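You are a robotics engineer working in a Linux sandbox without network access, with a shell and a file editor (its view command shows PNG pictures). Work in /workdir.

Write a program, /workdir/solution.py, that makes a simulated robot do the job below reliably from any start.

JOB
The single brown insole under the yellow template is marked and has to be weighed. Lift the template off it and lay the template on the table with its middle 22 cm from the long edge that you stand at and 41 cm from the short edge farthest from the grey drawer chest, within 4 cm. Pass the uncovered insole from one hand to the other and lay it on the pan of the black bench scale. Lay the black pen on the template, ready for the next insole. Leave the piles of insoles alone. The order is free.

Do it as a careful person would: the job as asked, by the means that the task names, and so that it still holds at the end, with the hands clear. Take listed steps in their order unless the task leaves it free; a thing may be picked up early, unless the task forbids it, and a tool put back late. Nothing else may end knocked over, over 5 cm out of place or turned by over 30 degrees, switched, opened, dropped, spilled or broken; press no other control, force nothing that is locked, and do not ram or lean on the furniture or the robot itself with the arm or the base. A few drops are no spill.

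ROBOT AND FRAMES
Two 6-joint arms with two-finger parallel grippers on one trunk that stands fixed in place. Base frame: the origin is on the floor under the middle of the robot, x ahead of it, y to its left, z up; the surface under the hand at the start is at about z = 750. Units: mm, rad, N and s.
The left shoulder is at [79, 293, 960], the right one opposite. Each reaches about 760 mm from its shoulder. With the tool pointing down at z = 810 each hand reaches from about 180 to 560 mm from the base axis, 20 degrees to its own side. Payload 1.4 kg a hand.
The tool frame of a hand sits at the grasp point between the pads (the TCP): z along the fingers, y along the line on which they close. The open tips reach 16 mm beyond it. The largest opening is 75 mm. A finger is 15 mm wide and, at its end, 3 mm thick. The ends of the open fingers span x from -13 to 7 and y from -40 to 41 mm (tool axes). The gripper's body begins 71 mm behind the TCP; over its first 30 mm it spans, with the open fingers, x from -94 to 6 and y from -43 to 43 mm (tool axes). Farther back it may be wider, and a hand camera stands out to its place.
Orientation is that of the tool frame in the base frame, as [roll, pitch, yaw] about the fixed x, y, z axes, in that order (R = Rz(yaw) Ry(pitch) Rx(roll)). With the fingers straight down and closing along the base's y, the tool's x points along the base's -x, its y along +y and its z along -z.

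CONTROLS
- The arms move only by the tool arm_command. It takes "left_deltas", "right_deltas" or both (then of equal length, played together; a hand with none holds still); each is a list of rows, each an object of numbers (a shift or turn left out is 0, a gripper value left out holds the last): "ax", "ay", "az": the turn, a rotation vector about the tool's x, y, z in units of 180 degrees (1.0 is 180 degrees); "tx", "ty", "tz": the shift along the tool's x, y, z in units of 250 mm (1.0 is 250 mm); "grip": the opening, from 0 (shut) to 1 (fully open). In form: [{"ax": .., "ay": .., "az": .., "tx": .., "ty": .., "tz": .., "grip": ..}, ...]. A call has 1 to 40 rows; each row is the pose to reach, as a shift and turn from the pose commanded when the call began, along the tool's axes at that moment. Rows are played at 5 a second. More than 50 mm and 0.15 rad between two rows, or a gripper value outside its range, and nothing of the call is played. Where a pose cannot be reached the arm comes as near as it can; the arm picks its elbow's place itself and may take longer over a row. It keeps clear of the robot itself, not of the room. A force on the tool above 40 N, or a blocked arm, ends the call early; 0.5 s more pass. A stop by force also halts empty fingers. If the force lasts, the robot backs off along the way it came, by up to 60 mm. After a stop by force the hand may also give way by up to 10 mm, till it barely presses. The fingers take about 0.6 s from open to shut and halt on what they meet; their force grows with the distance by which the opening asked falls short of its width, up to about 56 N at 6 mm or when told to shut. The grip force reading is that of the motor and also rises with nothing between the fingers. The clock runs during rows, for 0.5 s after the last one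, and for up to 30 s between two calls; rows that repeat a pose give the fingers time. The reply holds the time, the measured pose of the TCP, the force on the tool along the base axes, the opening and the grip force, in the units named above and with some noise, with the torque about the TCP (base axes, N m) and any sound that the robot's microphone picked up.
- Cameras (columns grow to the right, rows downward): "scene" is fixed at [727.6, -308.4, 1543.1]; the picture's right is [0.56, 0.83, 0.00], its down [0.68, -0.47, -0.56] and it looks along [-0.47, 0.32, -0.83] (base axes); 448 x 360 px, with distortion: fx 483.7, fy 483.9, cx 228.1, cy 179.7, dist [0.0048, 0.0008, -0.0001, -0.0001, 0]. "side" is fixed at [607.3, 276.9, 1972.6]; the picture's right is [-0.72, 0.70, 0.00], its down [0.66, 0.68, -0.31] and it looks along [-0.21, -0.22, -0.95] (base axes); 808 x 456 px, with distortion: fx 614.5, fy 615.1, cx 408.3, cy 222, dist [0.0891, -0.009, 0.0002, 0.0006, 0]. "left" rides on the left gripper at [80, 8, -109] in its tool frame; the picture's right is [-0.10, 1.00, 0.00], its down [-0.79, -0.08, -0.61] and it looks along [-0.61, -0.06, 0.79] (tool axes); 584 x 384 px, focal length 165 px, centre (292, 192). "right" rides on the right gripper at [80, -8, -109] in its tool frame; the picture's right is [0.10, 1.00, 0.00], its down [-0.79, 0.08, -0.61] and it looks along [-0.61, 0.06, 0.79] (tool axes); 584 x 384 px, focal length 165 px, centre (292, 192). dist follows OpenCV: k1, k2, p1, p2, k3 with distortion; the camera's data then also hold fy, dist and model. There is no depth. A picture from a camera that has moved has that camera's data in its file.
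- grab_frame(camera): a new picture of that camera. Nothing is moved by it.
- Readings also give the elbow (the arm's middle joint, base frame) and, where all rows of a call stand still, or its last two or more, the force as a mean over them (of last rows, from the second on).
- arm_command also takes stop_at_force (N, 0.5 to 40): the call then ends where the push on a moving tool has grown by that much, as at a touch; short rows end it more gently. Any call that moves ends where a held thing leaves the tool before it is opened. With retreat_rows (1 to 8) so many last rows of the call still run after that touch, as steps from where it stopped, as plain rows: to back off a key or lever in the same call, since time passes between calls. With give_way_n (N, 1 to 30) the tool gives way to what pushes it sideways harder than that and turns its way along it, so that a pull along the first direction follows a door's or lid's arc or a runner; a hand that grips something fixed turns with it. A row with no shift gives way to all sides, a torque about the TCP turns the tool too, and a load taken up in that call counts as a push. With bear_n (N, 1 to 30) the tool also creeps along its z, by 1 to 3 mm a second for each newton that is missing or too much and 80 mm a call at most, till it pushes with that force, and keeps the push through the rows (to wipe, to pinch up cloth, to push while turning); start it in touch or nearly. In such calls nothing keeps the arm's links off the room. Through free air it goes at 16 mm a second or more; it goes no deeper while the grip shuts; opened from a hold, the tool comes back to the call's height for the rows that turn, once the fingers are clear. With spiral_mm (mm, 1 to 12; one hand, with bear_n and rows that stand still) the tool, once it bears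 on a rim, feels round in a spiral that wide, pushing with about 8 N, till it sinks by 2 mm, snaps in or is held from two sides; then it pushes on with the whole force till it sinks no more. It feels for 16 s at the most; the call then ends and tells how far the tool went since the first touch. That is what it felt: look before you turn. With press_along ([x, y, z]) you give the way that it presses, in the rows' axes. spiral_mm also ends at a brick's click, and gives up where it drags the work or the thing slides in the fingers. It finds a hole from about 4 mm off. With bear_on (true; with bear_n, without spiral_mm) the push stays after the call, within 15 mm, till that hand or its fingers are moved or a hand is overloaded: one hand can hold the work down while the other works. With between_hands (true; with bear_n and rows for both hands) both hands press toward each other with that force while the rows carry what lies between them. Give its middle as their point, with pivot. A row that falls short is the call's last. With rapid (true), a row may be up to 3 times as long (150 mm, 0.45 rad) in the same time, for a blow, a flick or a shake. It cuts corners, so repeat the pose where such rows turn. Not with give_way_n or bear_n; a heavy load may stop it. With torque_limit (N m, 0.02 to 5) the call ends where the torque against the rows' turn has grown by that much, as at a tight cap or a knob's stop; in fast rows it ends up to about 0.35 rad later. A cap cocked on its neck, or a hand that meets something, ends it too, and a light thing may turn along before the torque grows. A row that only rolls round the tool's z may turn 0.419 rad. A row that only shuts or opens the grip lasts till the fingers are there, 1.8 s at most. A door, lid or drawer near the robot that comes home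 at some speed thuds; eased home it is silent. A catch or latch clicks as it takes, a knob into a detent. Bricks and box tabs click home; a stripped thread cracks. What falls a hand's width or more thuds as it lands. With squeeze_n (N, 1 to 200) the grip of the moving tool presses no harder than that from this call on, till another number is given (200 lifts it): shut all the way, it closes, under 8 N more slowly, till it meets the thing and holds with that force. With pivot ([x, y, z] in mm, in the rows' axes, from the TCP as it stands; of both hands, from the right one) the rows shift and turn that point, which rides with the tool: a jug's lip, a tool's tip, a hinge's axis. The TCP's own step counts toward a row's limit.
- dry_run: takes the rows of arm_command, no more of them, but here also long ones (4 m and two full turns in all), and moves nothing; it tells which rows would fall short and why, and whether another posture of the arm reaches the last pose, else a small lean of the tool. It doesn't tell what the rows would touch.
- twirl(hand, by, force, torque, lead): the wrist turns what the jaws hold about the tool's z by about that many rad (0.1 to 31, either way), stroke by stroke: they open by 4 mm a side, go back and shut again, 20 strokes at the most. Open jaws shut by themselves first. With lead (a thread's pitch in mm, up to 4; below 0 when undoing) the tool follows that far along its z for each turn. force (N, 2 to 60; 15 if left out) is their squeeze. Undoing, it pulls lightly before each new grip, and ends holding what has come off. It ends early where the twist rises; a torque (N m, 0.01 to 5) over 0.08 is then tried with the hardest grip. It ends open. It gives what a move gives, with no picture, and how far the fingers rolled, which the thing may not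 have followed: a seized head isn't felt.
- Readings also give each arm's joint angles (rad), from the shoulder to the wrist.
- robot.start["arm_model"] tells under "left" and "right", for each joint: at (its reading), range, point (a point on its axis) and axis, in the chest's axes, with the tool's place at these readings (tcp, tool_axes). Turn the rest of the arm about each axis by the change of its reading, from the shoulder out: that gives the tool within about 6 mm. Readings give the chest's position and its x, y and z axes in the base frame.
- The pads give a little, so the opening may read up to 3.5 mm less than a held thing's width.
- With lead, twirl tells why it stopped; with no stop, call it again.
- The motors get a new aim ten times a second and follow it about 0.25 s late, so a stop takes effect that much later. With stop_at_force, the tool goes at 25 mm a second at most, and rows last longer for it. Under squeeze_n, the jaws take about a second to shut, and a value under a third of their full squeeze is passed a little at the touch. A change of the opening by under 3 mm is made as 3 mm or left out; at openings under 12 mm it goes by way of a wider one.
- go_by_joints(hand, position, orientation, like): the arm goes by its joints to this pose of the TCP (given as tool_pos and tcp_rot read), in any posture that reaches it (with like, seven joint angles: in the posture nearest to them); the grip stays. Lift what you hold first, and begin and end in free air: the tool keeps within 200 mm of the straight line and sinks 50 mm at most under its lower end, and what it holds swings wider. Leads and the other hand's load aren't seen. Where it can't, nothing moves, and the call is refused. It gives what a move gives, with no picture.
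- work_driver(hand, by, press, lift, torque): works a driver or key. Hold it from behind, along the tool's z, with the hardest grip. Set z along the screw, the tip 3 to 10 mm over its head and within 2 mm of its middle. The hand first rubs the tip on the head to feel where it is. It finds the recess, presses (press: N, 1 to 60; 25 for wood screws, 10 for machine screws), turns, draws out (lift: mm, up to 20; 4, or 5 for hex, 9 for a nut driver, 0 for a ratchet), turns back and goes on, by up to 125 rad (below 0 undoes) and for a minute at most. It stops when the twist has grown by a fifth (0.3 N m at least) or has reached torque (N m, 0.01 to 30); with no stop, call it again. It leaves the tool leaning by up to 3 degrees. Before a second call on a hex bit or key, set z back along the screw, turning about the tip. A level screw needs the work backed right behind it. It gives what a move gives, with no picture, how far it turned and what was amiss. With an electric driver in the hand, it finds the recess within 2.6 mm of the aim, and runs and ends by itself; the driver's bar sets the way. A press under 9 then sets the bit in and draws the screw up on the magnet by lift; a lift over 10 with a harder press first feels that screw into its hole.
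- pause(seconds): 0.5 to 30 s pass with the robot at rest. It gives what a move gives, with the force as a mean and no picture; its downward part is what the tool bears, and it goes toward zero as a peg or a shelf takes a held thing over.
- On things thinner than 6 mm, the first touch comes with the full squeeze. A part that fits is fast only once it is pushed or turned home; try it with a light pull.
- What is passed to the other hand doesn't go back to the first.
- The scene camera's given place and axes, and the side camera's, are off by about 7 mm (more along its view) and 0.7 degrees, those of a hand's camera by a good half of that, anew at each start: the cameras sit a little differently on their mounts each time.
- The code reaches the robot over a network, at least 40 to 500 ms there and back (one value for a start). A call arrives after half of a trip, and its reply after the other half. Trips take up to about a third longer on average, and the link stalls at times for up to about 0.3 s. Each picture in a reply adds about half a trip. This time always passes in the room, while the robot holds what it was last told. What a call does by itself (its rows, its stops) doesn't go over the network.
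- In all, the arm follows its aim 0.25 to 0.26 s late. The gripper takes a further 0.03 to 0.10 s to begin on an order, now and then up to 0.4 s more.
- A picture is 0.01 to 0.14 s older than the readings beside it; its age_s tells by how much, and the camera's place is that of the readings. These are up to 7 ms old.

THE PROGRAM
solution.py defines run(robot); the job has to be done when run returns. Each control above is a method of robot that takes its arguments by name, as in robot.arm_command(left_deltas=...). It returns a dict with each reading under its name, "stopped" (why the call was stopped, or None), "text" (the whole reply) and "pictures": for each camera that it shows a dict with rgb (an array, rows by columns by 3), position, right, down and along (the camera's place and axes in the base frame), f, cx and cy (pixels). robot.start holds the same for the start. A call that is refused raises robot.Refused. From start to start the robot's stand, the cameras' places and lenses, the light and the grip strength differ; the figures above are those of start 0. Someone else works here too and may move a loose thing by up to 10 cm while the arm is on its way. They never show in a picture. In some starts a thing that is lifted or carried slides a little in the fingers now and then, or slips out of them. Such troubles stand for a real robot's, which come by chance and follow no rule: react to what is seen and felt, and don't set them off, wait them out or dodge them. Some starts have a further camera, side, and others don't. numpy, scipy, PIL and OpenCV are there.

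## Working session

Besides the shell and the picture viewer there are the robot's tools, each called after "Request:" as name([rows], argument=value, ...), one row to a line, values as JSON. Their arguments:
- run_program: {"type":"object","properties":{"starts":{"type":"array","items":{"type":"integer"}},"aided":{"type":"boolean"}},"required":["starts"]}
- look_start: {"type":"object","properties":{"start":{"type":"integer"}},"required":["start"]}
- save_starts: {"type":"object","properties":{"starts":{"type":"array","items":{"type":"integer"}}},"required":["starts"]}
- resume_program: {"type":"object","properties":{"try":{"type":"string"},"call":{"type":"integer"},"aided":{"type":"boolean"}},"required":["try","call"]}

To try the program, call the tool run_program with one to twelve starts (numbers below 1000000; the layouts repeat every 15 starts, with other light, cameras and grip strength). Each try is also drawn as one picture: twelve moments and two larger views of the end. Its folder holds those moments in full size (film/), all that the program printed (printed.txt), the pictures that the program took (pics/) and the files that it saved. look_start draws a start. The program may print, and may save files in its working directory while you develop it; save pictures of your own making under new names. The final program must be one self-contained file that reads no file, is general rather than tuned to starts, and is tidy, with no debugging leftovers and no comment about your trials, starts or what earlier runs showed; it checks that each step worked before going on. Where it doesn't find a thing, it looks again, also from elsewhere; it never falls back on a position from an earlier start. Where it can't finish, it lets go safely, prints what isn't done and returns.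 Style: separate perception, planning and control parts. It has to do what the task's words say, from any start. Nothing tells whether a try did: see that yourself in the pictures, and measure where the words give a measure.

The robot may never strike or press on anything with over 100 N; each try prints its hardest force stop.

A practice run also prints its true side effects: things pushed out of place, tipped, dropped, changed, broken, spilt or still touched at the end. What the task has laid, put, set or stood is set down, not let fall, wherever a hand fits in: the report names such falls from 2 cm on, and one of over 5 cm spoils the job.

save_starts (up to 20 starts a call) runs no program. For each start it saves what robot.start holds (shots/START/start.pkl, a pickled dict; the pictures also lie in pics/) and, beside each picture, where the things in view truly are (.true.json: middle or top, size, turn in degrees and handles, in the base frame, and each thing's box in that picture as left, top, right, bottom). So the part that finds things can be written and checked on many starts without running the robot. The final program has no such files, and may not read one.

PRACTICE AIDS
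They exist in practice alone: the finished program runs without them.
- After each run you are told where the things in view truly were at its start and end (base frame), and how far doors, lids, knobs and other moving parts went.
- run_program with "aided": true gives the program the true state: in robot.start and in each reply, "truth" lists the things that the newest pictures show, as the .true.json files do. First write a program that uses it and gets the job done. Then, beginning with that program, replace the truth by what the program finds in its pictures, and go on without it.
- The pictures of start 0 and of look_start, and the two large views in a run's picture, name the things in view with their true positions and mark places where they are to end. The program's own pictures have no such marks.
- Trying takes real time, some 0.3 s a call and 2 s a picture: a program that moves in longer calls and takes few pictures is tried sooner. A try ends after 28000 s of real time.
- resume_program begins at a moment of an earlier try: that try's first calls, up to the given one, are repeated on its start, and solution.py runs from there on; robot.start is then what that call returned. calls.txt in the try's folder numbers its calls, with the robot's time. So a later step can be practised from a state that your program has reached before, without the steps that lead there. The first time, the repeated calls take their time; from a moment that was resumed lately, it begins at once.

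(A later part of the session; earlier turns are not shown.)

```bash
cd /workdir; cat dev/src/c_plan.py dev/src/d_ctrl.py
```

```text
# ======================================================================================
# Planning
# ======================================================================================

TIP = np.array([6.0, 0.0, 16.0])    # the fingers' lowest corner when they lean, in the tool frame
CARRY = 38.0                        # how high things are carried over the table
EASY = 0.2                          # rad from the joints' limits that count as easy reach


def tool_pose(tip, heading, tilt):
    """Fingertips at `tip`, leaning forward by `tilt` along `heading`, the camera behind them."""
    axes = rot([0, 0, np.radians(heading)]) @ rot([0, -np.radians(tilt), 0]) @ np.diag([-1.0, 1, -1])
    return pose(np.asarray(tip, float) - axes @ TIP, axes)


class Kinematics:
    """One arm's chain of joints, to tell beforehand how well it reaches a pose."""

    ELBOW, NEARLY_STRAIGHT = 2, 0.25

    def __init__(self, start, side):
        model = start["arm_model"][side]
        moving = [k for k, (low, high) in enumerate(model["range"]) if high > low]
        chest = pose(start["chest position"], np.array(start["chest axes"]).T)
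        self.home = np.array(model["at"])[moving]
        self.low, self.high = np.array(model["range"])[moving].T
        self.points = apply(chest, np.array(model["point"])[moving])
        axes = np.array(model["axis"])[moving] @ chest[:3, :3].T
        self.axes = axes / norm(axes, axis=1, keepdims=True)
        self.tool = chest @ pose(model["tcp"], Rotation.from_matrix(np.array(model["tool_axes"]).T).as_matrix())

    def forward(self, angles):
        """The tool's pose and its Jacobian."""
        links, points, axes = np.eye(4), [], []
        for axis, point, angle in zip(self.axes, self.points, angles - self.home):
            points.append(apply(links, point))
            axes.append(links[:3, :3] @ axis)
            turn = rot(axis * angle)
            links = links @ pose(point - turn @ point, turn)
        tool = links @ self.tool
        return tool, np.hstack([np.cross(axes, tool[:3, 3] - points), axes]).T

    def margin(self, target):
        """The joints' least distance from their limits at this pose; -1 if it is out of reach."""
        angles, scale = self.home, np.array([1, 1, 1, 200, 200, 200.0])
        for _ in range(40):
            tool, jacobian = self.forward(angles)
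            error = np.r_[target[:3, 3] - tool[:3, 3], rotvec(target[:3, :3] @ tool[:3, :3].T)] * scale
            if norm(error) < 0.5:
                room = np.minimum(angles - self.low, self.high - angles)
                room[self.ELBOW] -= self.NEARLY_STRAIGHT
                return room.min()
            jacobian = jacobian * scale[:, None]
            change = np.linalg.solve(jacobian.T @ jacobian + 30 * np.eye(6), jacobian.T @ error)
            angles = np.clip(angles + change * min(1, 0.4 / abs(change).max()), self.low, self.high)
        return -1.0

    def ease(self, *targets):
        least = np.inf
        for target in targets:
            least = min(least, self.margin(target))
            if least < 0:
                break
        return least


@dataclass(frozen=True)
class Grip:
    """A way to take a thing by its two long sides. Places are those of the fingertips in its frame."""
    x: float
    y: float
    heights: tuple              # from the lowest to the highest that still holds
    slack: float                # how far off to the side the open fingers still clear it
    opening: float
    squeeze: float
    holds: tuple                # openings that mean it is held
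    soft_width: float = 0.0     # of a thing that squashes: its width here
    heading: float = 0.0        # 0: the hand comes from the thing's -x end, 180: from the other
    tilt: float = 35.0

    def at(self, frame, height=0.0, back=0.0):
        x = self.x - back * direction(self.heading)[0]
        return frame @ tool_pose((x, self.y, height), self.heading, self.tilt)

    def variants(self, tilts):
        return [replace(self, heading=heading, tilt=tilt) for tilt in tilts for heading in (0, 180)]


TEMPLATE_GRIP = Grip(-23, 2, (-10, 3), 3.5, opening=44, squeeze=35, holds=(28, 41))
HEEL_GRIP = Grip(-77, -1.7, (-9, -1), 5, opening=75, squeeze=18, holds=(34, 62), soft_width=63, tilt=38)
WAIST_GRIP = Grip(-25, -4, (-9, -1), 6, opening=75, squeeze=18, holds=(32, 62), soft_width=60)
TAKING_GRIP = replace(WAIST_GRIP, x=-7, y=-4.5, heights=(-13, -3), soft_width=63, heading=180, tilt=38)
PEN_GRIP = Grip(0, 0, (-18, 7), 8, opening=34, squeeze=15, holds=(3, 14))


def first_easy(options, ease, enough=EASY):
    """The first option that is easily reached, else the one that is reached best."""
    best, best_ease = None, 0.0
    for option in options:
        value = ease(*option)
        if value >= enough:
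            return option
        if value > best_ease:
            best, best_ease = option, value
    if best is None:
        raise Setback("it is out of reach")
    return best


def plan_move(arms, grips, source, targets=None):
    """An arm, a grip and one of the targets, such that the arm can pick and lay the thing."""
    source = levelled(source)

    def ease(arm, grip, target):
        return arm.kinematics.ease(grip.at(source), grip.at(target), grip.at(source, 60), grip.at(target, 60))

    return first_easy(product(arms, grips, targets or [source]), ease)


def plan_lay(arm, grip, targets):
    return first_easy(product(targets),
                      lambda target: arm.kinematics.ease(grip.at(target), grip.at(target, 60)))[0]


def plan_lookout(arm, xy, headings, back=30.0, z=TABLE_Z + 125):
    """A pose from which the hand's camera sees the table round xy, ahead of the fingers' way."""
    poses = (tool_pose((*(xy - (back + more) * direction(heading)), z), heading, tilt)
             for heading in headings for more in (0, 40) for tilt in (20, 30, 40))
    return first_easy(product(poses), arm.kinematics.ease)[0]


def plan_handover(giver, taker, front, source):
    """Where the insole changes hands: low over the table near its edge, where the taking hand
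    could also pick it up."""
    ahead = bearing(front.normal)
    foot = source[:2, 3] - front.depth(source[:2, 3]) * front.normal
    spots = (flat_pose(foot + (45 + 127 * direction(turn)[0]) * front.normal + shift * direction(ahead - 90),
                       TABLE_Z + INSOLE.rest + CARRY, ahead - turn)
             for shift in range(25, 400, 25) for turn in (45, 55, 35, 70))

    def ease(spot):
        return min(giver.kinematics.ease(HEEL_GRIP.at(spot)),
                   taker.kinematics.ease(TAKING_GRIP.at(spot, -45), TAKING_GRIP.at(spot, 60, 30)))

    return first_easy(product(spots), ease, enough=0.45)[0]


def template_goal(front, side):
    """The template's middle, from weighted sightings of the long and the short edge."""
    normal = sum(edge.normal * weight for edge, weight in front)
    normal /= norm(normal)
    across = direction(bearing(normal) - 90)
    goal = np.zeros(2)
    for axis, edges, distance in ((normal, front, FROM_LONG_EDGE), (across, side, FROM_SHORT_EDGE)):
        offsets, weights = zip(*((edge.point @ axis, weight) for edge, weight in edges))
        goal += (np.average(offsets, weights=weights) + distance) * axis
    return flat_pose(goal, TABLE_Z + TEMPLATE.rest, bearing(normal))


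def turned(frame, turns):
    return [frame @ flat_pose((0, 0), 0, turn) for turn in turns]


def pan_targets(pan):
    """Across the scale by choice, which leaves its display and button free."""
    return turned(raised(pan, INSOLE.rest), (-90, -75, -105, -60, 90, 75, 60, -30, 0, 30, 180, 150, -150))


def pen_targets(template):
    """Along the template by choice."""
    return turned(template @ pose([10, 1, 2 + PEN.rest]), (0, 180, 15, 195))


# ======================================================================================
# Control
# ======================================================================================

TRAVEL_Z = TABLE_Z + 110.0          # fingertip height at which an empty hand crosses the table
FULL_OPENING = 75.0


class Link:
    """The robot and its latest readings."""

    def __init__(self, robot):
        self.robot, self.readings = robot, robot.start

    def command(self, **arguments):
        try:
            self.readings = self.robot.arm_command(**arguments)
        except self.robot.Refused as refusal:
            raise Setback(f"a move was refused: {refusal}") from None
        return self.readings

    def pause(self, seconds):
        self.readings = self.robot.pause(seconds=seconds)

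    def view(self, camera):
        return View(self.robot.grab_frame(camera=camera)["pictures"][camera])


@dataclass
class Load:
    """What a hand holds."""
    thing: Thing
    grip: Grip
    in_hand: np.ndarray         # its pose in the tool frame
    lean: np.ndarray            # how it seemed to lean while it was level: the arm's own error
    haven: np.ndarray           # where to put it down if the step fails
    width: float = 1.0

    def tool_for(self, target):
        return target @ pose(rotation=self.lean) @ inv(self.in_hand)


class Arm:
    def __init__(self, link, side):
        self.link, self.side = link, side
        self.kinematics = Kinematics(link.readings, side)
        self.mount = Sighting(nominal_mount(side), 0.0)
        self.commanded = self.tool
        self.load = None
        sign = 1 if side == "left" else -1
        self.parking = tool_pose((270, 380 * sign, TABLE_Z + 230), 15 * sign, 0)

    def reading(self, name):
        return self.link.readings[f"{self.side}_{name}"]

    @property
    def tool(self):
        return pose(self.reading("tool_pos"), Rotation.from_euler("xyz", self.reading("tcp_rot")).as_matrix())

    @property
    def tip(self):
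        return apply(self.tool, TIP)

    def feels(self, grip):
        """Whether the fingers press on something as wide as this grip expects."""
        return grip.holds[0] < self.reading("opening") < grip.holds[1] and self.reading("grasp_force") > 2

    def check_load(self):
        """Raise a setback if what the hand held is gone."""
        if self.load is None or self.feels(self.load.grip):
            return
        self.link.pause(1.0)
        if not self.feels(self.load.grip):
            lost, self.load = self.load, None
            raise Setback(f"the {lost.thing.name} slipped out of the {self.side} hand")

    def play(self, target, step=35.0, opening=None, repeat=0, **options):
        """Take the commanded pose straight to the target; return why the call was stopped, if it was."""
        change = inv(self.commanded) @ target
        shift, turn = change[:3, 3], rotvec(change[:3, :3])
        count = int(np.clip(np.ceil(max(norm(shift) / step, norm(turn) / 0.12)), 1, 40 - repeat))
        rows = []
        for share in np.minimum(np.arange(1, count + repeat + 1) / count, 1):
            values = np.r_[shift / 250, turn / np.pi] * share
            rows.append(dict(zip(("tx", "ty", "tz", "ax", "ay", "az"), values.tolist())))
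            if opening is not None:
                rows[-1]["grip"] = opening / FULL_OPENING
        reply = self.link.command(**{f"{self.side}_deltas": rows}, **options)
        fell_short = norm(self.tool[:3, 3] - target[:3, 3]) > 28 or "out of reach" in reply["text"]
        self.commanded = self.tool if reply["stopped"] or fell_short else target
        return reply["stopped"]

    def move(self, target, **options):
        """Like play, but a stop is a setback, unless it was a false alarm about the load."""
        for _ in range(3):
            stopped = self.play(target, **options)
            self.check_load()
            if not stopped:
                return
            if "left the tool" not in stopped:
                break
        raise Setback(f"the {self.side} arm was {stopped}")

    def settle(self, target, tolerance=2.0, **options):
        """Go to the target, correcting for the sag and friction of the soft joints."""
        for attempt in range(5):
            tool = self.tool
            offset = self.commanded[:3, 3] - tool[:3, 3]
            twist = rotvec(self.commanded[:3, :3] @ tool[:3, :3].T)
            if attempt == 0 and abs(target[2, 3] - tool[2, 3]) > 30:
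                offset, twist = np.zeros(3), np.zeros(3)
            self.move(nudged(target, np.r_[np.clip(offset, -15, 15), np.clip(twist, -0.06, 0.06)]), **options)
            if norm(self.tip - apply(target, TIP)) < tolerance:
                return
        if norm(self.tip - apply(target, TIP)) > 15:
            raise Setback(f"the {self.side} hand does not get to its place")

    def rise(self, height, **options):
        self.move(raised(self.tool, height), **options)

    def travel(self, target, **options):
        """Take an empty hand to a pose, keeping it over the things on the table."""
        if apart(self.tool, target) > 40 or angle_between(self.tool, target) > 25:
            if self.tip[2] < TRAVEL_Z - 25:
                self.rise(TRAVEL_Z - self.tip[2])
            if apply(target, TIP)[2] < TRAVEL_Z - 25:
                self.move(raised(target, TRAVEL_Z - 25 - apply(target, TIP)[2]), **options)
        self.move(target, **options)
        if norm(self.tool[:3, 3] - target[:3, 3]) > 20 or angle_between(self.tool, target) > 6:
            self.settle(target, 10)

    def park(self):
        if apart(self.tool, self.parking) > 20:
            self.travel(self.parking, opening=FULL_OPENING)

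    def touch_down(self, depth):
        """Sink in small steps until the hand stays behind its command, at most by `depth`."""
        floor, free_lag = self.tool[2, 3] - depth, 12.0
        for _ in range(int(depth / 2.5) + 12):
            before = self.tool[2, 3]
            self.move(raised(self.commanded, -2.5))
            now = self.tool[2, 3]
            lag = now - self.commanded[2, 3]
            if before - now > 1.5 and lag < 16:
                free_lag = max(lag, 5.0)
            if lag > free_lag + 4:
                return True
            if now <= floor:
                break
        return False

    def close(self, grip):
        """Shut the fingers where they are; tell whether they hold the thing."""
        for _ in range(3):
            if not self.play(self.commanded, opening=0, repeat=3, squeeze_n=grip.squeeze):
                break
        return self.feels(grip)

    def open(self, opening):
        self.load = None
        self.play(self.commanded, opening=opening, repeat=1)

    def look(self, calibrate=False):
        """A picture from the hand's camera, and the tool's pose at that moment."""
        view = self.link.view(self.side)
        nominal, opening = nominal_mount(self.side), self.reading("opening")
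        tool = view.camera @ inv(nominal)
        if calibrate:
            self.mount = max(self.mount, fit_mount(view, nominal, opening), key=lambda mount: mount.quality)
        view.camera = tool @ self.mount.pose
        mask_gripper(view, tool, opening)
        return view, tool
```

```bash
cd /workdir; cat dev/src/e_job.py dev/src/z_dbg.py; cat dev/vp.py dev/t1.py dev/t2.py dev/lib.py
```

```text
# ======================================================================================
# The job
# ======================================================================================

WORK_AREA = np.array([450.0, 0.0]), 400.0       # middle and radius of what the hands can get at
WIDE_REACHES = (16, 12, 10, 8, 6, 4, 3, 2, 2)
GOOD_FIT = 0.6
TRIES = 7
CAMERA_TRUST = {"side": 1.0, "scene": 0.4, "left": 0.8}
TASKS = {
    TEMPLATE: "laying the template at its place on the table",
    INSOLE: "passing the insole from hand to hand onto the scale",
    PEN: "laying the pen on the template",
}


class Job:
    def __init__(self, robot):
        self.link = Link(robot)
        self.left, self.right = self.arms = Arm(self.link, "left"), Arm(self.link, "right")
        self.fixed_cameras = [name for name in ("side", "scene") if name in robot.start["pictures"]]
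        self.places = {}        # where each thing was last seen
        self.front = self.goal = self.pan = None
        self.passed = False     # whether the insole has changed hands
        self.done = set()

    # ---- looking

    def overview(self):
        """The fixed cameras' views, with the empty hands out of their way."""
        for arm in self.arms:
            if arm.load is None:
                arm.park()
        return {name: self.link.view(name) for name in self.fixed_cameras}

    def hand_views(self):
        """Views of the work area from several places, one after the other."""
        for arm, xy in ((self.left, (470, 120)), (self.right, (420, -80)), (self.left, (560, 220)),
                        (self.right, (380, -220)), (self.left, (560, 20))):
            if arm.load is None:
                arm.travel(plan_lookout(arm, np.array(xy), (-30, 0), z=TABLE_Z + 200))
                view, _ = arm.look()
                arm.park()
                yield view

    def find(self, thing, views):
        """The best sighting of a thing anywhere in the work area, and the view that gave it."""
        def best_of(views):
            found = [(search(view, thing, *WORK_AREA, TABLE_Z + thing.rest), view) for view in views]
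            return max(found, key=lambda pair: pair[0].quality)

        for group in chain([views], ([view] for view in self.hand_views())):
            sighting, view = best_of(group)
            if sighting.quality > thing.least_match:
                return sighting.pose, view
        raise Setback(f"the {thing.name} is not to be seen")

    def place_of(self, thing):
        if thing not in self.places:
            self.places[thing], _ = self.find(thing, self.overview().values())
        return self.places[thing]

    def sight(self, view, thing, radius=160.0, z=None, width=1.0):
        """Find a thing near its last place in a hand's view, and fit its pose."""
        last = self.places.pop(thing)
        z = TABLE_Z + thing.rest if z is None else z
        rough = search(view, thing, last[:2, 3], radius, z, width)
        if rough.quality > thing.least_match:
            fine = fit(view, thing, rough.pose, WIDE_REACHES, width, 0.03 if width < 1 else 1e-4)
            if fine.quality > GOOD_FIT and -20 < fine.pose[2, 3] - z < 30:
                self.places[thing] = levelled(fine.pose) if thing.slender else fine.pose
                return fine
        raise Setback(f"the {thing.name} is not where it was")

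    def follow(self, arm, thing, width=1.0):
        """Refit a thing that the hand is closing in on; return the fingertips' place in its frame."""
        view, tool = arm.look()
        last = self.places[thing]
        now = fit(view, thing, last, width=width)
        if now.quality < GOOD_FIT or apart(now.pose, last) > 20:
            raise Setback(f"the {thing.name} has moved")
        self.places[thing] = levelled(now.pose) if thing.slender else now.pose
        return apply(inv(self.places[thing]) @ tool, TIP)

    def inspect_load(self, arm):
        """See how the held thing sits in the fingers now; return the view."""
        arm.check_load()
        load = arm.load
        view, tool = arm.look()
        width = min(arm.reading("opening") / load.grip.soft_width, 1) if load.grip.soft_width else 1.0
        now = fit(view, load.thing, tool @ load.in_hand, width=width, width_spread=0.02 if width < 1 else 1e-4)
        if now.quality > GOOD_FIT:
            load.in_hand, load.width = inv(tool) @ now.pose, now.width
        self.places[load.thing] = tool @ load.in_hand
        return view

    def survey(self):
        """Find the things and the table's edges, and check the hands' cameras against the fingers."""
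        views = self.overview()
        for thing in (TEMPLATE, PEN):
            self.places[thing], _ = self.find(thing, views.values())
        scale, view = self.find(SCALE, views.values())
        self.pan = pan_of(view, scale)

        fronts, sides = [], []

        def note(rim, camera):
            front = long_edge(rim)
            side = short_edge(rim, front or fronts[0][0]) if front or fronts else None
            for edge, edges in ((front, fronts), (side, sides)):
                if edge:
                    edges.append((edge, CAMERA_TRUST[camera]))

        for camera in sorted(views):
            note(table_rim(views[camera]), camera)
        template = self.places[TEMPLATE]
        ahead = bearing(fronts[0][0].normal) if fronts else yaw_of(template)
        for aside, back in ((70, 95), (130, 95), (40, 160)):
            xy = template[:2, 3] + aside * direction(ahead + 90)
            self.left.travel(plan_lookout(self.left, xy, (ahead, ahead + 20), back, TABLE_Z + 170))
            view, _ = self.left.look(calibrate=True)
            self.sight(view, TEMPLATE)
            beneath = fit(view, UNCOVERED, self.places[TEMPLATE] @ INSOLE_UNDER_TEMPLATE)
            z = level_by(view, beneath) - INSOLE.rest if beneath.quality > GOOD_FIT else TABLE_Z
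            note(table_rim(view, z), "left")
            if fronts and sides:
                break
        else:
            raise Setback("the table's corner is not to be seen")
        self.goal = template_goal(fronts, sides)
        self.front = Edge(self.goal[:2, 0], apply(self.goal, [-FROM_LONG_EDGE, 0, 0])[:2], 0.0)

    def calibrate(self, arm):
        """Show the fingers to their camera against the bare table."""
        for shift in (0, 50, -50):
            if arm.mount.quality > 0.7:
                return
            xy = apply(self.goal, [shift - 70, -30, 0])[:2]
            arm.travel(plan_lookout(arm, xy, (0, -30, 30), 0, TABLE_Z + 85), opening=FULL_OPENING)
            arm.look(calibrate=True)

    # ---- handling

    def line_up(self, arm, thing, grip, heights, slope=0.0, width=1.0):
        """Bring the open fingers down over the thing in stages, looking at each."""
        for height in (*heights, heights[-1], heights[-1]):
            last = height == heights[-1]
            arm.settle(grip.at(self.places[thing], height, slope * (height - heights[-1])),
                       1.2 if last else 3.0, opening=grip.opening)
            for other in self.arms:
                other.check_load()
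            tip = self.follow(arm, thing, width)
            if last and abs(tip[1] - grip.y) < grip.slack / 3 and abs(tip[2] - height) < 3:
                break
        return tip

    def seize(self, arm, thing, grip, tip, haven):
        """Shut the fingers on a thing that they stand astride of."""
        if abs(tip[1] - grip.y) > grip.slack or tip[2] > grip.heights[1]:
            raise Setback(f"the fingers are not astride the {thing.name}")
        place = self.places[thing]
        in_hand = inv(arm.tool) @ place
        if not arm.close(grip):
            raise Setback(f"the fingers missed the {thing.name}")
        lean = rotvec((inv(levelled(place)) @ place)[:3, :3])
        arm.load = Load(thing, grip, in_hand, rot(np.clip(lean, -0.07, 0.07)), haven)

    def pick(self, thing, arms, grips, targets=None):
        """Lift a thing off the table with a grip that also serves one of the targets."""
        for _ in range(3):
            expected = self.place_of(thing)
            arm, grip, target = plan_move(arms, grips, expected, targets)
            for other in self.arms:
                if other is not arm:
                    other.park()
            heading = yaw_of(expected) + grip.heading
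            arm.travel(plan_lookout(arm, expected[:2, 3], (heading,)), opening=FULL_OPENING)
            view, _ = arm.look(calibrate=True)
            self.sight(view, thing)
            if apart(expected, self.places[thing]) < 35 and angle_between(expected, self.places[thing]) < 15:
                break
        top = grip.heights[1]
        tip = self.line_up(arm, thing, grip, (top + 40, top + 14, top + 7))
        arm.touch_down(tip[2] - grip.heights[0])
        tip = self.follow(arm, thing)
        self.seize(arm, thing, grip, tip, levelled(self.places[thing]))
        arm.settle(raised(arm.tool, CARRY), 6, step=12)
        self.inspect_load(arm)
        return arm, target

    def carry(self, arm, target):
        """Take the load to a pose in the air, and return the hand's view from there."""
        for _ in range(3):
            wanted = arm.load.tool_for(target)
            if angle_between(wanted, arm.load.grip.at(target)) > 18:
                raise Setback(f"the {arm.load.thing.name} hangs askew")
            if wanted[2, 3] > arm.tool[2, 3] + 8:
                arm.settle(raised(arm.tool, wanted[2, 3] - arm.tool[2, 3]), 5)
            arm.settle(wanted, 4, step=25)
            view = self.inspect_load(arm)
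            again = arm.load.tool_for(target)
            if norm(again[:3, 3] - wanted[:3, 3]) < 6 and angle_between(again, wanted) < 3:
                break
        return view

    def set_down(self, arm, target):
        """Lower the load until it rests, let go and draw the hand up."""
        load = arm.load
        arm.settle(load.tool_for(raised(target, 16)), 2.5, step=15)
        if not arm.touch_down(40):
            raise Setback(f"there is nothing under the {load.thing.name}")
        self.places[load.thing] = arm.tool @ load.in_hand
        arm.move(raised(arm.commanded, 4))
        arm.open(min(load.grip.opening + 4, FULL_OPENING))
        arm.rise(70, step=20)

    def look_back(self, arm, thing, z=None):
        """Look at a thing that has just been laid; return the view."""
        place = self.places[thing]
        arm.travel(plan_lookout(arm, place[:2, 3], (bearing(arm.tool[:2, 2]),), z=place[2, 3] + 115),
                   opening=FULL_OPENING)
        view, _ = arm.look()
        self.sight(view, thing, z=z)
        return view

    def hand_over(self):
        giver, taker = self.left, self.right
        spot = plan_handover(giver, taker, self.front, giver.load.haven)
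        self.carry(giver, spot)
        grip, width = TAKING_GRIP, giver.load.width
        place = self.places[INSOLE]
        taker.travel(grip.at(levelled(place), 100, 50), opening=FULL_OPENING)
        giver.check_load()
        width = self.sight(taker.look()[0], INSOLE, 60, place[2, 3], width).width
        tip = self.line_up(taker, INSOLE, grip, (45, 14, np.mean(grip.heights)), 0.5, width)
        self.seize(taker, INSOLE, grip, tip, plan_lay(taker, grip, pan_targets(self.pan)))
        giver.check_load()
        giver.open(FULL_OPENING)
        self.passed = True
        giver.move(giver.tool @ pose([0, 0, -80]), step=20)
        giver.park()
        self.inspect_load(taker)

    # ---- the steps

    def move_template(self):
        if self.goal is None:
            self.survey()
        arm, target = self.pick(TEMPLATE, self.arms, TEMPLATE_GRIP.variants((35, 40)),
                                turned(self.goal, (0, 10, 20, -10)))
        self.places.setdefault(INSOLE, arm.load.haven @ INSOLE_UNDER_TEMPLATE)
        self.carry(arm, raised(target, CARRY))
        self.set_down(arm, target)
        self.look_back(arm, TEMPLATE)
        if apart(self.places[TEMPLATE], self.goal) > 22:
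            raise Setback("the template lies off its place")

    def weigh_insole(self):
        if self.passed:
            self.pick(INSOLE, [self.right], WAIST_GRIP.variants((30, 38, 15)), pan_targets(self.pan))
        else:
            if self.right.mount.quality == 0:
                self.left.park()
                self.calibrate(self.right)
            self.pick(INSOLE, [self.left], [HEEL_GRIP])
            self.hand_over()
        target = plan_lay(self.right, self.right.load.grip, pan_targets(self.pan))
        self.carry(self.right, raised(target, 30))
        self.set_down(self.right, target)
        self.look_back(self.right, INSOLE, target[2, 3])
        if apart(self.places[INSOLE], self.pan) > 35:
            raise Setback("the insole lies off the pan")

    def lay_pen(self):
        template = levelled(self.place_of(TEMPLATE))
        arm, target = self.pick(PEN, self.arms, PEN_GRIP.variants((30, 38)), pen_targets(template))
        on_template = inv(template) @ target
        view = self.carry(arm, raised(target, CARRY - 5))
        self.sight(view, TEMPLATE)
        target = levelled(self.places[TEMPLATE]) @ on_template
        self.set_down(arm, target)
        self.link.pause(2.0)
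        view = self.look_back(arm, TEMPLATE)
        self.sight(view, PEN, z=target[2, 3])
        x, y, _ = apply(inv(self.places[TEMPLATE]), self.places[PEN][:3, 3])
        if abs(x) > 60 or abs(y) > 17:
            raise Setback("the pen does not lie on the template")

    def recover(self):
        """Empty both hands safely and lift them clear."""
        for arm in sorted(self.arms, key=lambda arm: (arm.load is not None, arm is self.left)):
            try:
                if arm.load is not None:
                    arm.settle(arm.load.tool_for(raised(arm.load.haven, CARRY)), 6, step=20)
                    self.set_down(arm, arm.load.haven)
            except Setback as setback:
                print("While putting down:", setback)
            if arm.tip[2] < TRAVEL_Z - 25:
                arm.open(max(arm.reading("opening"), 44))
                arm.play(raised(arm.tool, TRAVEL_Z - arm.tip[2]), step=20)

    def work(self):
        steps = {TEMPLATE: self.move_template, INSOLE: self.weigh_insole, PEN: self.lay_pen}
        for thing, step in steps.items():
            for _ in range(TRIES):
                try:
                    step()
                    self.done.add(thing)
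                    break
                except Setback as setback:
                    print(f"Setback in {TASKS[thing]}: {setback}.")
                    self.recover()
            if TEMPLATE not in self.done:
                break
        for arm in self.arms:
            arm.park()


def run(robot):
    job = Job(robot)
    job.work()
    for thing, task in TASKS.items():
        print("Done:" if thing in job.done else "NOT done:", task)
import pickle as _pk, traceback as _tb
np.set_printoptions(precision=1,suppress=True,linewidth=200)
_LOG=[];_TXT=[];_J=[None];_PICS=[]
def _w(*a): _TXT.append('%6.1f '%_J[0].link.readings['clock']+' '.join(str(x) for x in a))
def _d(M): return '%s %s'%(M[:3,3],np.degrees(Rotation.from_matrix(M[:3,:3]).as_euler('xyz')))
def _wrap(name,f):
    g=globals()[name]
    def h(*a,**k):
        r=g(*a,**k);f(r,*a,**k);return r
    globals()[name]=h
def _wrapm(c,name,f,pre=False):
    g=getattr(c,name)
    def h(*a,**k):
        if pre: f(*a,**k);return g(*a,**k)
        r=g(*a,**k);f(r,*a,**k);return r
    setattr(c,name,h)
def _fit(r,v,t,g,*a,**k): _w('  fit',getattr(v,'n',''),t.name,'%.2f w%.2f'%(r.quality,r.width),_d(r.pose));_LOG.append(('fit',v.n,t.name,v.camera.copy(),g,r.pose,r.quality,r.width))
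_wrap('fit',_fit)
_wrap('search',lambda r,v,t,*a,**k:_w('  search',v.n,t.name,'%.2f'%r.quality,r.pose[:3,3],round(yaw_of(r.pose))))
_wrap('fit_mount',lambda r,v,n,o:_w('  mount %.2f'%r.quality,r.pose[:3,3]-n[:3,3]))
_wrap('long_edge',lambda r,*a:_w('  long',r and '%s %.1f %.0f'%(r.point,bearing(r.normal),r.length)))
_wrap('short_edge',lambda r,*a:_w('  short',r and '%s %.1f %.0f'%(r.point,bearing(r.normal),r.length)))
_wrap('template_goal',lambda r,*a:_w('goal',_d(r)))
_wrap('plan_handover',lambda r,*a:_w('spot',_d(r)))
_wrap('plan_move',lambda r,*a:_w('plan',r[0].side,r[1].x,r[1].heading,r[1].tilt,_d(r[2])))
def _view(self,camera):
    r=self.robot.grab_frame(camera=camera);v=View(r['pictures'][camera]);v.n=len(_PICS);p=dict(r['pictures'][camera])
    _PICS.append((camera,p,{k:x for k,x in self.readings.items() if k not in('pictures','text','truth','arm_model')},[a.mount.pose for a in _J[0].arms],r.get('truth')));return v
Link.view=_view
def _play(r,s,t,*a,**k): _w('    mv',s.side[0],s.tip,'err',s.tool[:3,3]-t[:3,3],'F',np.array(s.reading('force')),'o',s.reading('opening'),s.reading('grasp_force'),(r or '')[:70],'OOR' if 'out of reach' in s.link.readings['text'] else '',[l for l in s.link.readings['text'].split('\n') if 'sound' in l or 'clear' in l] or '')
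_wrapm(Arm,'play',_play)
_wrapm(Arm,'touch_down',lambda r,s,d:_w('touch',r,s.tip))
_wrapm(Job,'follow',lambda r,s,a,t,*x:_w(' follow',t.name,r))
_wrapm(Job,'inspect_load',lambda r,s,a:_w(' load',a.load.thing.name,_d(inv(a.load.in_hand)@inv(tool_pose((0,0,0),a.load.grip.heading,a.load.grip.tilt))),a.reading('opening'),a.reading('grasp_force')))
for _n in('survey','calibrate','pick','carry','set_down','look_back','hand_over','recover','seize'): _wrapm(Job,_n,lambda *a,_n=_n,**k:_w('==',_n),True)
_wrapm(Job,'__init__',lambda r,s,*a:_J.__setitem__(0,s))
_print=print
def print(*a): _w('PRINT',*a);_print(*a)
_run=run
def run(robot):
    try: _run(robot)
    except Exception: _print(_tb.format_exc()[-900:])
    finally:
        open('trace.txt','w').write('\n'.join(_TXT)+'\n');_pk.dump((_LOG,_PICS),open('log.pkl','wb'))
import sys,pickle,cv2,numpy as np
sys.path.insert(0,'/workdir/dev')
from sol import *
def getview(P,i):
    cam,p,r,mounts,tr=P[i];v=View(p);v.n=i;v.cam=cam;v.r=r;v.truth=tr
    if cam in('left','right'):
        v.tool=v.camera@inv(nominal_mount(cam));v.camera=v.tool@P[min(i+1,len(P)-1)][3][cam=='right'];mask_gripper(v,v.tool,r[cam+'_opening'])
    return v
def runlog(run):
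    import glob
    return pickle.load(open(glob.glob(f'/workdir/runs/{run}*/log.pkl')[0],'rb'))
TH=dict(template=TEMPLATE,insole=INSOLE,pen=PEN,scale=SCALE)
if __name__=='__main__':
    # vp.py run cols scale x0 y0 x1 y1 idx...
    L,P=runlog(sys.argv[1]);cols,sc=int(sys.argv[2]),float(sys.argv[3]);x0,y0,x1,y1=map(int,sys.argv[4:8]);ims=[]
    for i in map(int,sys.argv[8:]):
        v=getview(P,i);im=cv2.resize(P[i][1]['rgb'][:,:,::-1],None,fx=sc,fy=sc,interpolation=cv2.INTER_CUBIC)
        for l in L:
            if l[1]==i:
                v.camera=l[3];pts,px,_,_=TH[l[2]].outline.silhouette(v,l[5]@np.diag([1,l[7],1,1]))
                for u in px: cv2.circle(im,tuple(np.round(((u+.5)*sc-.5)*16).astype(int)),12,(0,255,0) if l[6]>.6 else (0,0,255),-1,cv2.LINE_AA,4)
        out=np.zeros((int((y1-y0)*sc),int((x1-x0)*sc),3),np.uint8);c=im[int(y0*sc):,int(x0*sc):][:out.shape[0],:out.shape[1]];out[:c.shape[0],:c.shape[1]]=c
        cv2.putText(out,f'{i} {v.cam}',(4,14),0,.5,(0,255,255));ims.append(out)
    while len(ims)%cols: ims.append(ims[0]*0)
    cv2.imwrite('/workdir/dev/out/t.png',np.vstack([np.hstack(ims[i:i+cols]) for i in range(0,len(ims),cols)]))
import time,sys
from lib import load,truth
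from sol import *
np.set_printoptions(precision=1,suppress=True,linewidth=200)
U=np.array([1,1])/2**.5;V=np.array([1,-1])/2**.5
for s in range(int(sys.argv[1]),int(sys.argv[2])):
    d=load(s);T=truth(s);c=np.array(T['left marking template']['centre'][:2]);goal=c+[-34,-155];o=f'{s:2d}'
    for cam in('scene','side'):
        v=View(d['pictures'][cam]);o+=' |'
        for th,n in((TEMPLATE,'left marking template'),(PEN,'pen'),(SCALE,'bench scale pan')):
            r=search(v,th,(450,0),380,TABLE_Z+th.rest);P=pan_of(v,r.pose) if th is SCALE else r.pose
            t=T[n];ty=t['yaw']+90*(th is SCALE)
            o+=' %s %.2f %3.0f %4.0f'%(th.name[0].upper(),r.quality,norm(P[:2,3]-(t.get('centre') or t['top'])[:2]),(yaw_of(P)-ty+180)%360-180)
        rim=table_rim(v);L=long_edge(rim);S=L and short_edge(rim,L)
        o+=' L'+(' %4.0f %3.0f %4.1f'%(L.length,L.depth(goal)-220,bearing(L.normal)+45) if L else ' '*14)+' S'+(' %4.0f %3.0f'%(S.length,(S.point-goal)@U-410) if S else ' '*9)
    print(o,flush=True)
from vp import *
import sol
np.set_printoptions(precision=1,suppress=True,linewidth=200)
d=lambda M:'%s %s'%(M[:3,3],np.degrees(Rotation.from_matrix(M[:3,:3]).as_euler('xyz')))
L,P=runlog('013')
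for l in L:
    if l[1] in (19,20,21,22,23,24,25,26,27,28):
        v=getview(P,l[1]);v.camera=l[3]
        for ws in (1e-4,.03):
            r=fit(v,TH[l[2]],l[4],width=l[7],width_spread=ws);print(l[1],'old %.2f new %.2f w %.2f'%(l[6],r.quality,r.width),apply(inv(r.pose)@v.tool,TIP),np.degrees(Rotation.from_matrix(r.pose[:3,:3]).as_euler('xyz')),end=' | ')
        print()
for i in (29,36,39,37,38):
    v=getview(P,i);r=search(v,PEN,np.array([400,-40.]),200,760);f=fit(v,PEN,r.pose);print(i,'%.2f'%r.quality,d(r.pose),'%.2f'%f.quality,d(f.pose))
import pickle,json,glob,numpy as np,cv2
from scipy.spatial.transform import Rotation as Ro
def load(s): return pickle.load(open(f'/workdir/shots/{s}/start.pkl','rb'))
def truth(s):
    T={}
    for f in glob.glob(f'/workdir/shots/{s}/pics/*.true.json'):
        for t in json.load(open(f))['things']:
            k=t['name']
            if k=='left insole': k+=str(t['centre'][2])
            T[k]=t
    return T
def proj(p,P):
    R=np.array([p['right'],p['down'],p['along']]);c=(np.asarray(P,float)-p['position'])@R.T
    x=c[...,0]/c[...,2];y=c[...,1]/c[...,2]
    if 'dist' in p:
        k1,k2,p1,p2,k3=p['dist'];r2=x*x+y*y;g=1+k1*r2+k2*r2*r2+k3*r2**3
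        x,y=x*g+2*p1*x*y+p2*(r2+2*x*x),y*g+p1*(r2+2*y*y)+2*p2*x*y
    return np.stack([p['f']*x+p['cx'],p.get('fy',p['f'])*y+p['cy']],-1)
def ortho(p,o,yaw,ur,vr,z,res):
    u,v=np.meshgrid(np.arange(*ur,res),np.arange(*vr,res)[::-1])
    c,s=np.cos(yaw),np.sin(yaw)
    P=np.stack([o[0]+c*u-s*v,o[1]+s*u+c*v,0*u+z],-1)
    q=proj(p,P).astype(np.float32)
    return cv2.remap(p['rgb'],q[...,0],q[...,1],cv2.INTER_CUBIC)
```

View /workdir/start0/pics/000_side.png

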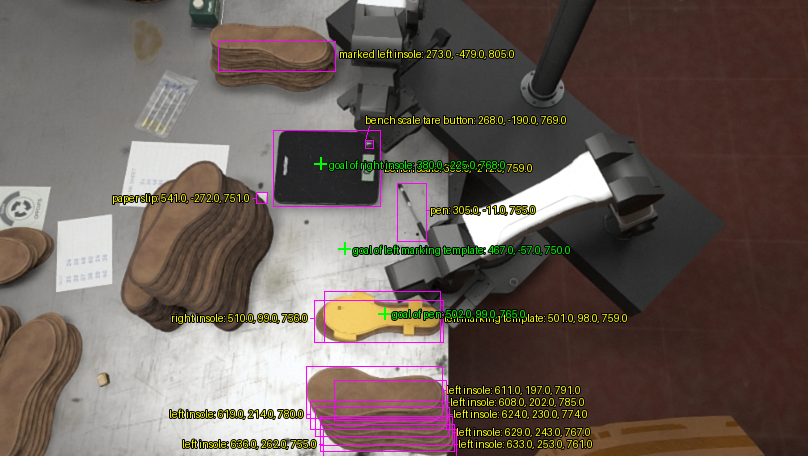

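```bash
cd /workdir; ls runs/013_start0; grep -v '  mv' runs/013_start0/trace.txt | cut -c1-150 | head -150
```

```text
calls.txt
film
film.png
log.pkl
pics
printed.txt
solution.py
trace.txt
   0.0 == survey
   4.4   search 0 template 0.87 [508.  98. 758.] -45
   4.4   search 1 template 0.83 [508. 108. 758.] -45
   4.4   search 0 pen 0.70 [312. -10. 755.] -108
   4.4   search 1 pen 0.55 [312.   0. 755.] -108
   4.4   search 0 scale 0.84 [ 372. -206.  768.] -45
   4.4   search 1 scale 0.85 [ 372. -202.  768.] -45
   4.4   long [353.1 139.1] -45.9 428
   4.4   short None
   4.4   long None
   4.4   short None
   9.7   mount 0.90 [-1.3 -0.6  1.2]
   9.7   search 2 template 0.65 [506.  86. 758.] -45
   9.7   fit 2 template 0.99 w1.00 [504.1  90.8 766.2] [  1.6  -3.5 -45.9]
   9.7   fit 2 insole 0.81 w1.00 [512.7  89.8 759.5] [ -1.5  -2.8 -46.3]
   9.7   long [377.9 171.6] -46.7 443
   9.7   short [733.8 263.6] -136.3 302
   9.7 goal [466.8 -50.5 758. ] [  0.    0.  -46.4]
   9.7 == pick
   9.7 plan left -23 0 35 [466.8 -50.5 758. ] [  0.    0.  -46.4]
  11.5   mount 0.94 [-1.3 -0.6  1.3]
  11.5   search 3 template 0.69 [506.1  88.8 758. ] -45
  11.5   fit 3 template 0.99 w1.00 [503.5  90.6 762.9] [  1.7  -3.3 -46. ]
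  13.8   fit 4 template 0.99 w1.00 [503.9  94.9 765. ] [  2.   -3.2 -46.3]
  13.8  follow template [-19.7   0.2  41.9]
  15.6   fit 5 template 0.98 w1.00 [502.8  94.6 764.2] [  2.1  -3.  -46.3]
  15.6  follow template [-23.2   2.2  16.9]
  19.6   fit 6 template 0.97 w1.00 [502.3  93.8 764.7] [  2.2  -3.1 -46.4]
  19.6  follow template [-22.9   4.3   9.4]
  23.8   fit 7 template 0.98 w1.00 [502.   93.2 765.1] [  2.1  -3.1 -46.5]
  23.8  follow template [-23.    2.2   9.2]
  31.8 touch True [493.1 108.8 764. ]
  31.8   fit 8 template 0.99 w1.00 [502.   94.1 763.5] [  2.2  -3.1 -46.5]
  31.8  follow template [-17.5   4.    1.5]
  31.8 == seize
  36.2   fit 9 template 0.98 w1.00 [503.6  92.5 801.5] [  2.5  -3.6 -47.7]
  36.2  load template [-19.7   2.    1.2] [ 0.1 -0.8  1. ] 34.1 31.0
  36.2 == carry
  39.0   fit 10 template 0.98 w1.00 [469.8 -50.  798.8] [  2.   -3.5 -45.8]
  39.0  load template [-19.9   1.8   1.3] [ 0.5 -0.8  0.9] 34.1 30.9
  39.0 == set_down
  45.6 touch True [455.8 -38.  763.5]
  49.2 == look_back
  50.4   search 11 template 0.74 [472.4 -61.6 758. ] -45
  50.4   fit 11 template 0.99 w1.00 [468.8 -57.9 757.3] [ -2.  -5. -46.]
  54.1 == calibrate
  57.1   mount 0.87 [ 2.3 -1.3 -4.1]
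  57.1 == pick
  57.1 plan left -77 0.0 38 [511.2  94.6 759.5] [  0.    0.  -46.5]
  63.0   mount 0.93 [-1.4 -0.6  1.2]
  63.0   search 13 insole 0.80 [517.2  84.6 756. ] -45
  63.0   fit 13 insole 1.00 w1.00 [512.7  90.2 757.5] [ -1.   -2.4 -46.4]
  65.4   fit 14 insole 1.00 w1.00 [511.9  96.7 762.5] [ -0.4  -2.5 -46.5]
  65.4  follow insole [-73.7  -5.   33.6]
  68.0   fit 15 insole 1.00 w1.00 [510.9  97.6 761.5] [ -0.3  -2.6 -46.5]
  68.0  follow insole [-78.1  -1.6  12.1]
  69.0   fit 16 insole 1.00 w1.00 [510.9  98.1 761.3] [ -0.2  -2.6 -46.3]
  69.0  follow insole [-77.3  -1.    6.8]
  75.5 touch True [458.6 152.2 753. ]
  75.5   fit 17 insole 1.00 w1.00 [510.5  98.2 760.6] [ -0.2  -2.7 -46.4]
  75.5  follow insole [-75.7   0.3  -3.7]
  75.5 == seize
  81.5   fit 18 insole 0.98 w0.70 [514.7  98.2 791.2] [ -0.9   1.6 -45.6]
  81.5  load insole [-76.6  -0.7  -2.6] [ 0.9 -4.7 -0.8] 44.6 14.5
  81.5 == hand_over
  81.5 spot [487.1  86.5 794. ] [  0.    0.  -91.4]
  81.5 == carry
  84.5   fit 19 insole 0.82 w0.71 [485.5  84.8 794.5] [ -0.4  -3.2 -92.2]
  84.5  load insole [-79.6  -0.3  -1.9] [ 0.9 -3.9 -0.1] 44.6 14.7
  88.6   search 20 insole 0.65 [485.5  86.8 794.5] -90
  88.6   fit 20 insole 0.72 w0.77 [486.1  95.7 780.4] [  0.7  14.3 -88.2]
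  92.5   fit 21 insole 0.64 w0.77 [487.9  97.4 785.1] [ -0.2   3.5 -89.5]
  92.5  follow insole [30.  -6.2 33.6]
  94.4   fit 22 insole 0.67 w0.77 [486.5  94.5 784.8] [ -0.1   4.1 -88.8]
  94.4  follow insole [ 1.4 -1.9 14.4]
  98.5   fit 23 insole 0.64 w0.77 [488.8  94.2 786.2] [ -1.8   2.5 -89.7]
  98.5  follow insole [ -6.8  -6.8 -12.2]
 102.0   fit 24 insole 0.65 w0.77 [486.7  94.1 785.5] [  0.5   2.7 -88.6]
 102.0  follow insole [-7.1 -2.3 -8.3]
 103.7   fit 25 insole 0.60 w0.77 [486.7  95.1 786.4] [  0.1   2.5 -88.6]
 103.7  follow insole [-5.9 -4.2 -8.8]
 103.7 == seize
 114.3   fit 26 insole 0.71 w0.78 [482.9  94.5 786.2] [  1.7   3.8 -89.4]
 114.3  load insole [-6.1  0.3 -5.4] [-0.6 -1.4  1. ] 49.9 20.7
 114.3 == carry
 121.0   fit 27 insole 0.72 w0.75 [ 384.4 -215.5  803.6] [  -1.2    0.3 -134.8]
 121.0  load insole [-6.1 -0.  -5.8] [0.7 1.  0.8] 50.2 20.9
 121.0 == set_down
 130.6 touch True [ 395.3 -209.7  765.7]
 133.9 == look_back
 135.3   search 28 insole 0.75 [ 386.7 -216.3  774. ] -135
 135.3   fit 28 insole 0.81 w1.00 [ 387.2 -218.2  772.7] [  -4.7   -5.4 -135.8]
 135.3 == pick
 135.3 plan left 0 0 30 [476.5 -64.4 764.3] [  0.   0. -46.]
 142.6   mount 0.87 [-1.4 -0.5  1.3]
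 142.6   search 29 pen 0.57 [298. -34. 755.] -111
 142.6   fit 29 pen 0.93 w1.00 [303.6 -19.9 774.6] [   0.3    0.1 -109.6]
 145.1   fit 30 pen 0.78 w1.00 [303.4 -20.4 771.2] [  -0.2    0.6 -109.8]
 145.1  follow pen [-1.   1.  51.2]
 147.0   fit 31 pen 0.84 w1.00 [303.9 -18.7 769.5] [  -0.3    0.3 -109.7]
 147.0  follow pen [ 1.3  0.8 23. ]
 151.1   fit 32 pen 0.84 w1.00 [305.6 -17.3 768.9] [  -0.4   -0.2 -109.4]
 151.1  follow pen [ 1.8  0.1 14.3]
 163.8 touch True [305.4 -21.1 754.4]
 163.8   fit 33 pen 0.80 w1.00 [304.5 -17.9 764.7] [   0.5   -1.5 -109.3]
 163.8  follow pen [  2.6   2.  -10.2]
 163.8 == seize
 169.4   fit 34 pen 0.69 w1.00 [308.6 -18.2 801. ] [   0.1    1.7 -109.2]
 169.4  load pen [ 4.8 -0.6 -8.3] [ 0.5 -2.1 -0. ] 8.7 12.3
 169.4 == carry
 172.9   fit 35 pen 0.79 w1.00 [479.6 -64.5 798.4] [ -0.6  -0.5 -45.2]
 172.9  load pen [ 3.4 -1.  -7.4] [ 1.1 -1.8 -0.7] 8.7 12.0
 172.9   search 35 template 0.45 [472.8 -53.9 758. ] -45
 172.9   fit 35 template 0.89 w1.00 [471.3 -51.9 757.9] [ -1.3  -4.7 -46. ]
 172.9 == set_down
 178.9 touch True [481.1 -61.8 764.8]
 184.8 == look_back
 185.8   search 36 template 0.66 [473.3 -59.9 758. ] -45
 185.8   fit 36 template 0.97 w1.00 [469.8 -56.5 757. ] [ -1.3  -4.9 -45.9]
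 185.8   search 36 pen 0.33 [ 401.4 -130.7  764.9] 144
 185.8 PRINT Setback in laying the pen on the template: the pen is not where it was.
 185.8 == recover
 185.8 == pick
 189.6   search 37 pen 0.71 [486. -58. 755.] -45
 189.6   search 38 pen 0.47 [ 272. -148.  755.] -129
 189.6 plan left 0 0 30 [477.4 -63.  764. ] [  0.    0.  -45.9]
 193.7   mount 0.74 [-1.1 -0.5  0.8]
 193.7   search 39 pen 0.39 [ 396. -144.  755.] 135
 193.7   fit 39 pen 0.40 w1.00 [ 426.  -155.4  735.2] [ -0.1  -0.3 159.9]
 193.7 PRINT Setback in laying the pen on the template: the pen is not where it was.
 193.7 == recover
 193.7 == pick
 197.3   search 40 pen 0.70 [486. -58. 755.] -45
 197.3   search 41 pen 0.47 [ 272. -148.  755.] -129
 197.3 plan left 0 0 30 [477.4 -63.  764. ] [  0.    0.  -45.9]
 201.4   mount 0.71 [-1.2 -0.5  1. ]
 201.4   search 42 pen 0.38 [ 396. -144.  755.] 135
 201.4   fit 42 pen 0.44 w1.00 [ 404.9 -138.3  748.2] [ -0.1  -0.  161.7]
 201.4 PRINT Setback in laying the pen on the template: the pen is not where it was.
 201.4 == recover
 201.4 == pick
 205.0   search 43 pen 0.70 [486. -58. 755.] -45
 205.0   search 44 pen 0.47 [ 272. -148.  755.] -129
 205.0 plan left 0 0 30 [477.4 -63.  764. ] [  0.    0.  -45.9]
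 209.1   mount 0.74 [-1.  -0.5  0.7]
 209.1   search 45 pen 0.37 [ 396. -144.  755.] 135
 209.1   fit 45 pen 0.45 w1.00 [ 406.2 -140.4  747. ] [ -0.1   0.  161.7]
 209.1 PRINT Setback in laying the pen on the template: the pen is not where it was.
 209.1 == recover
 209.1 == pick
```

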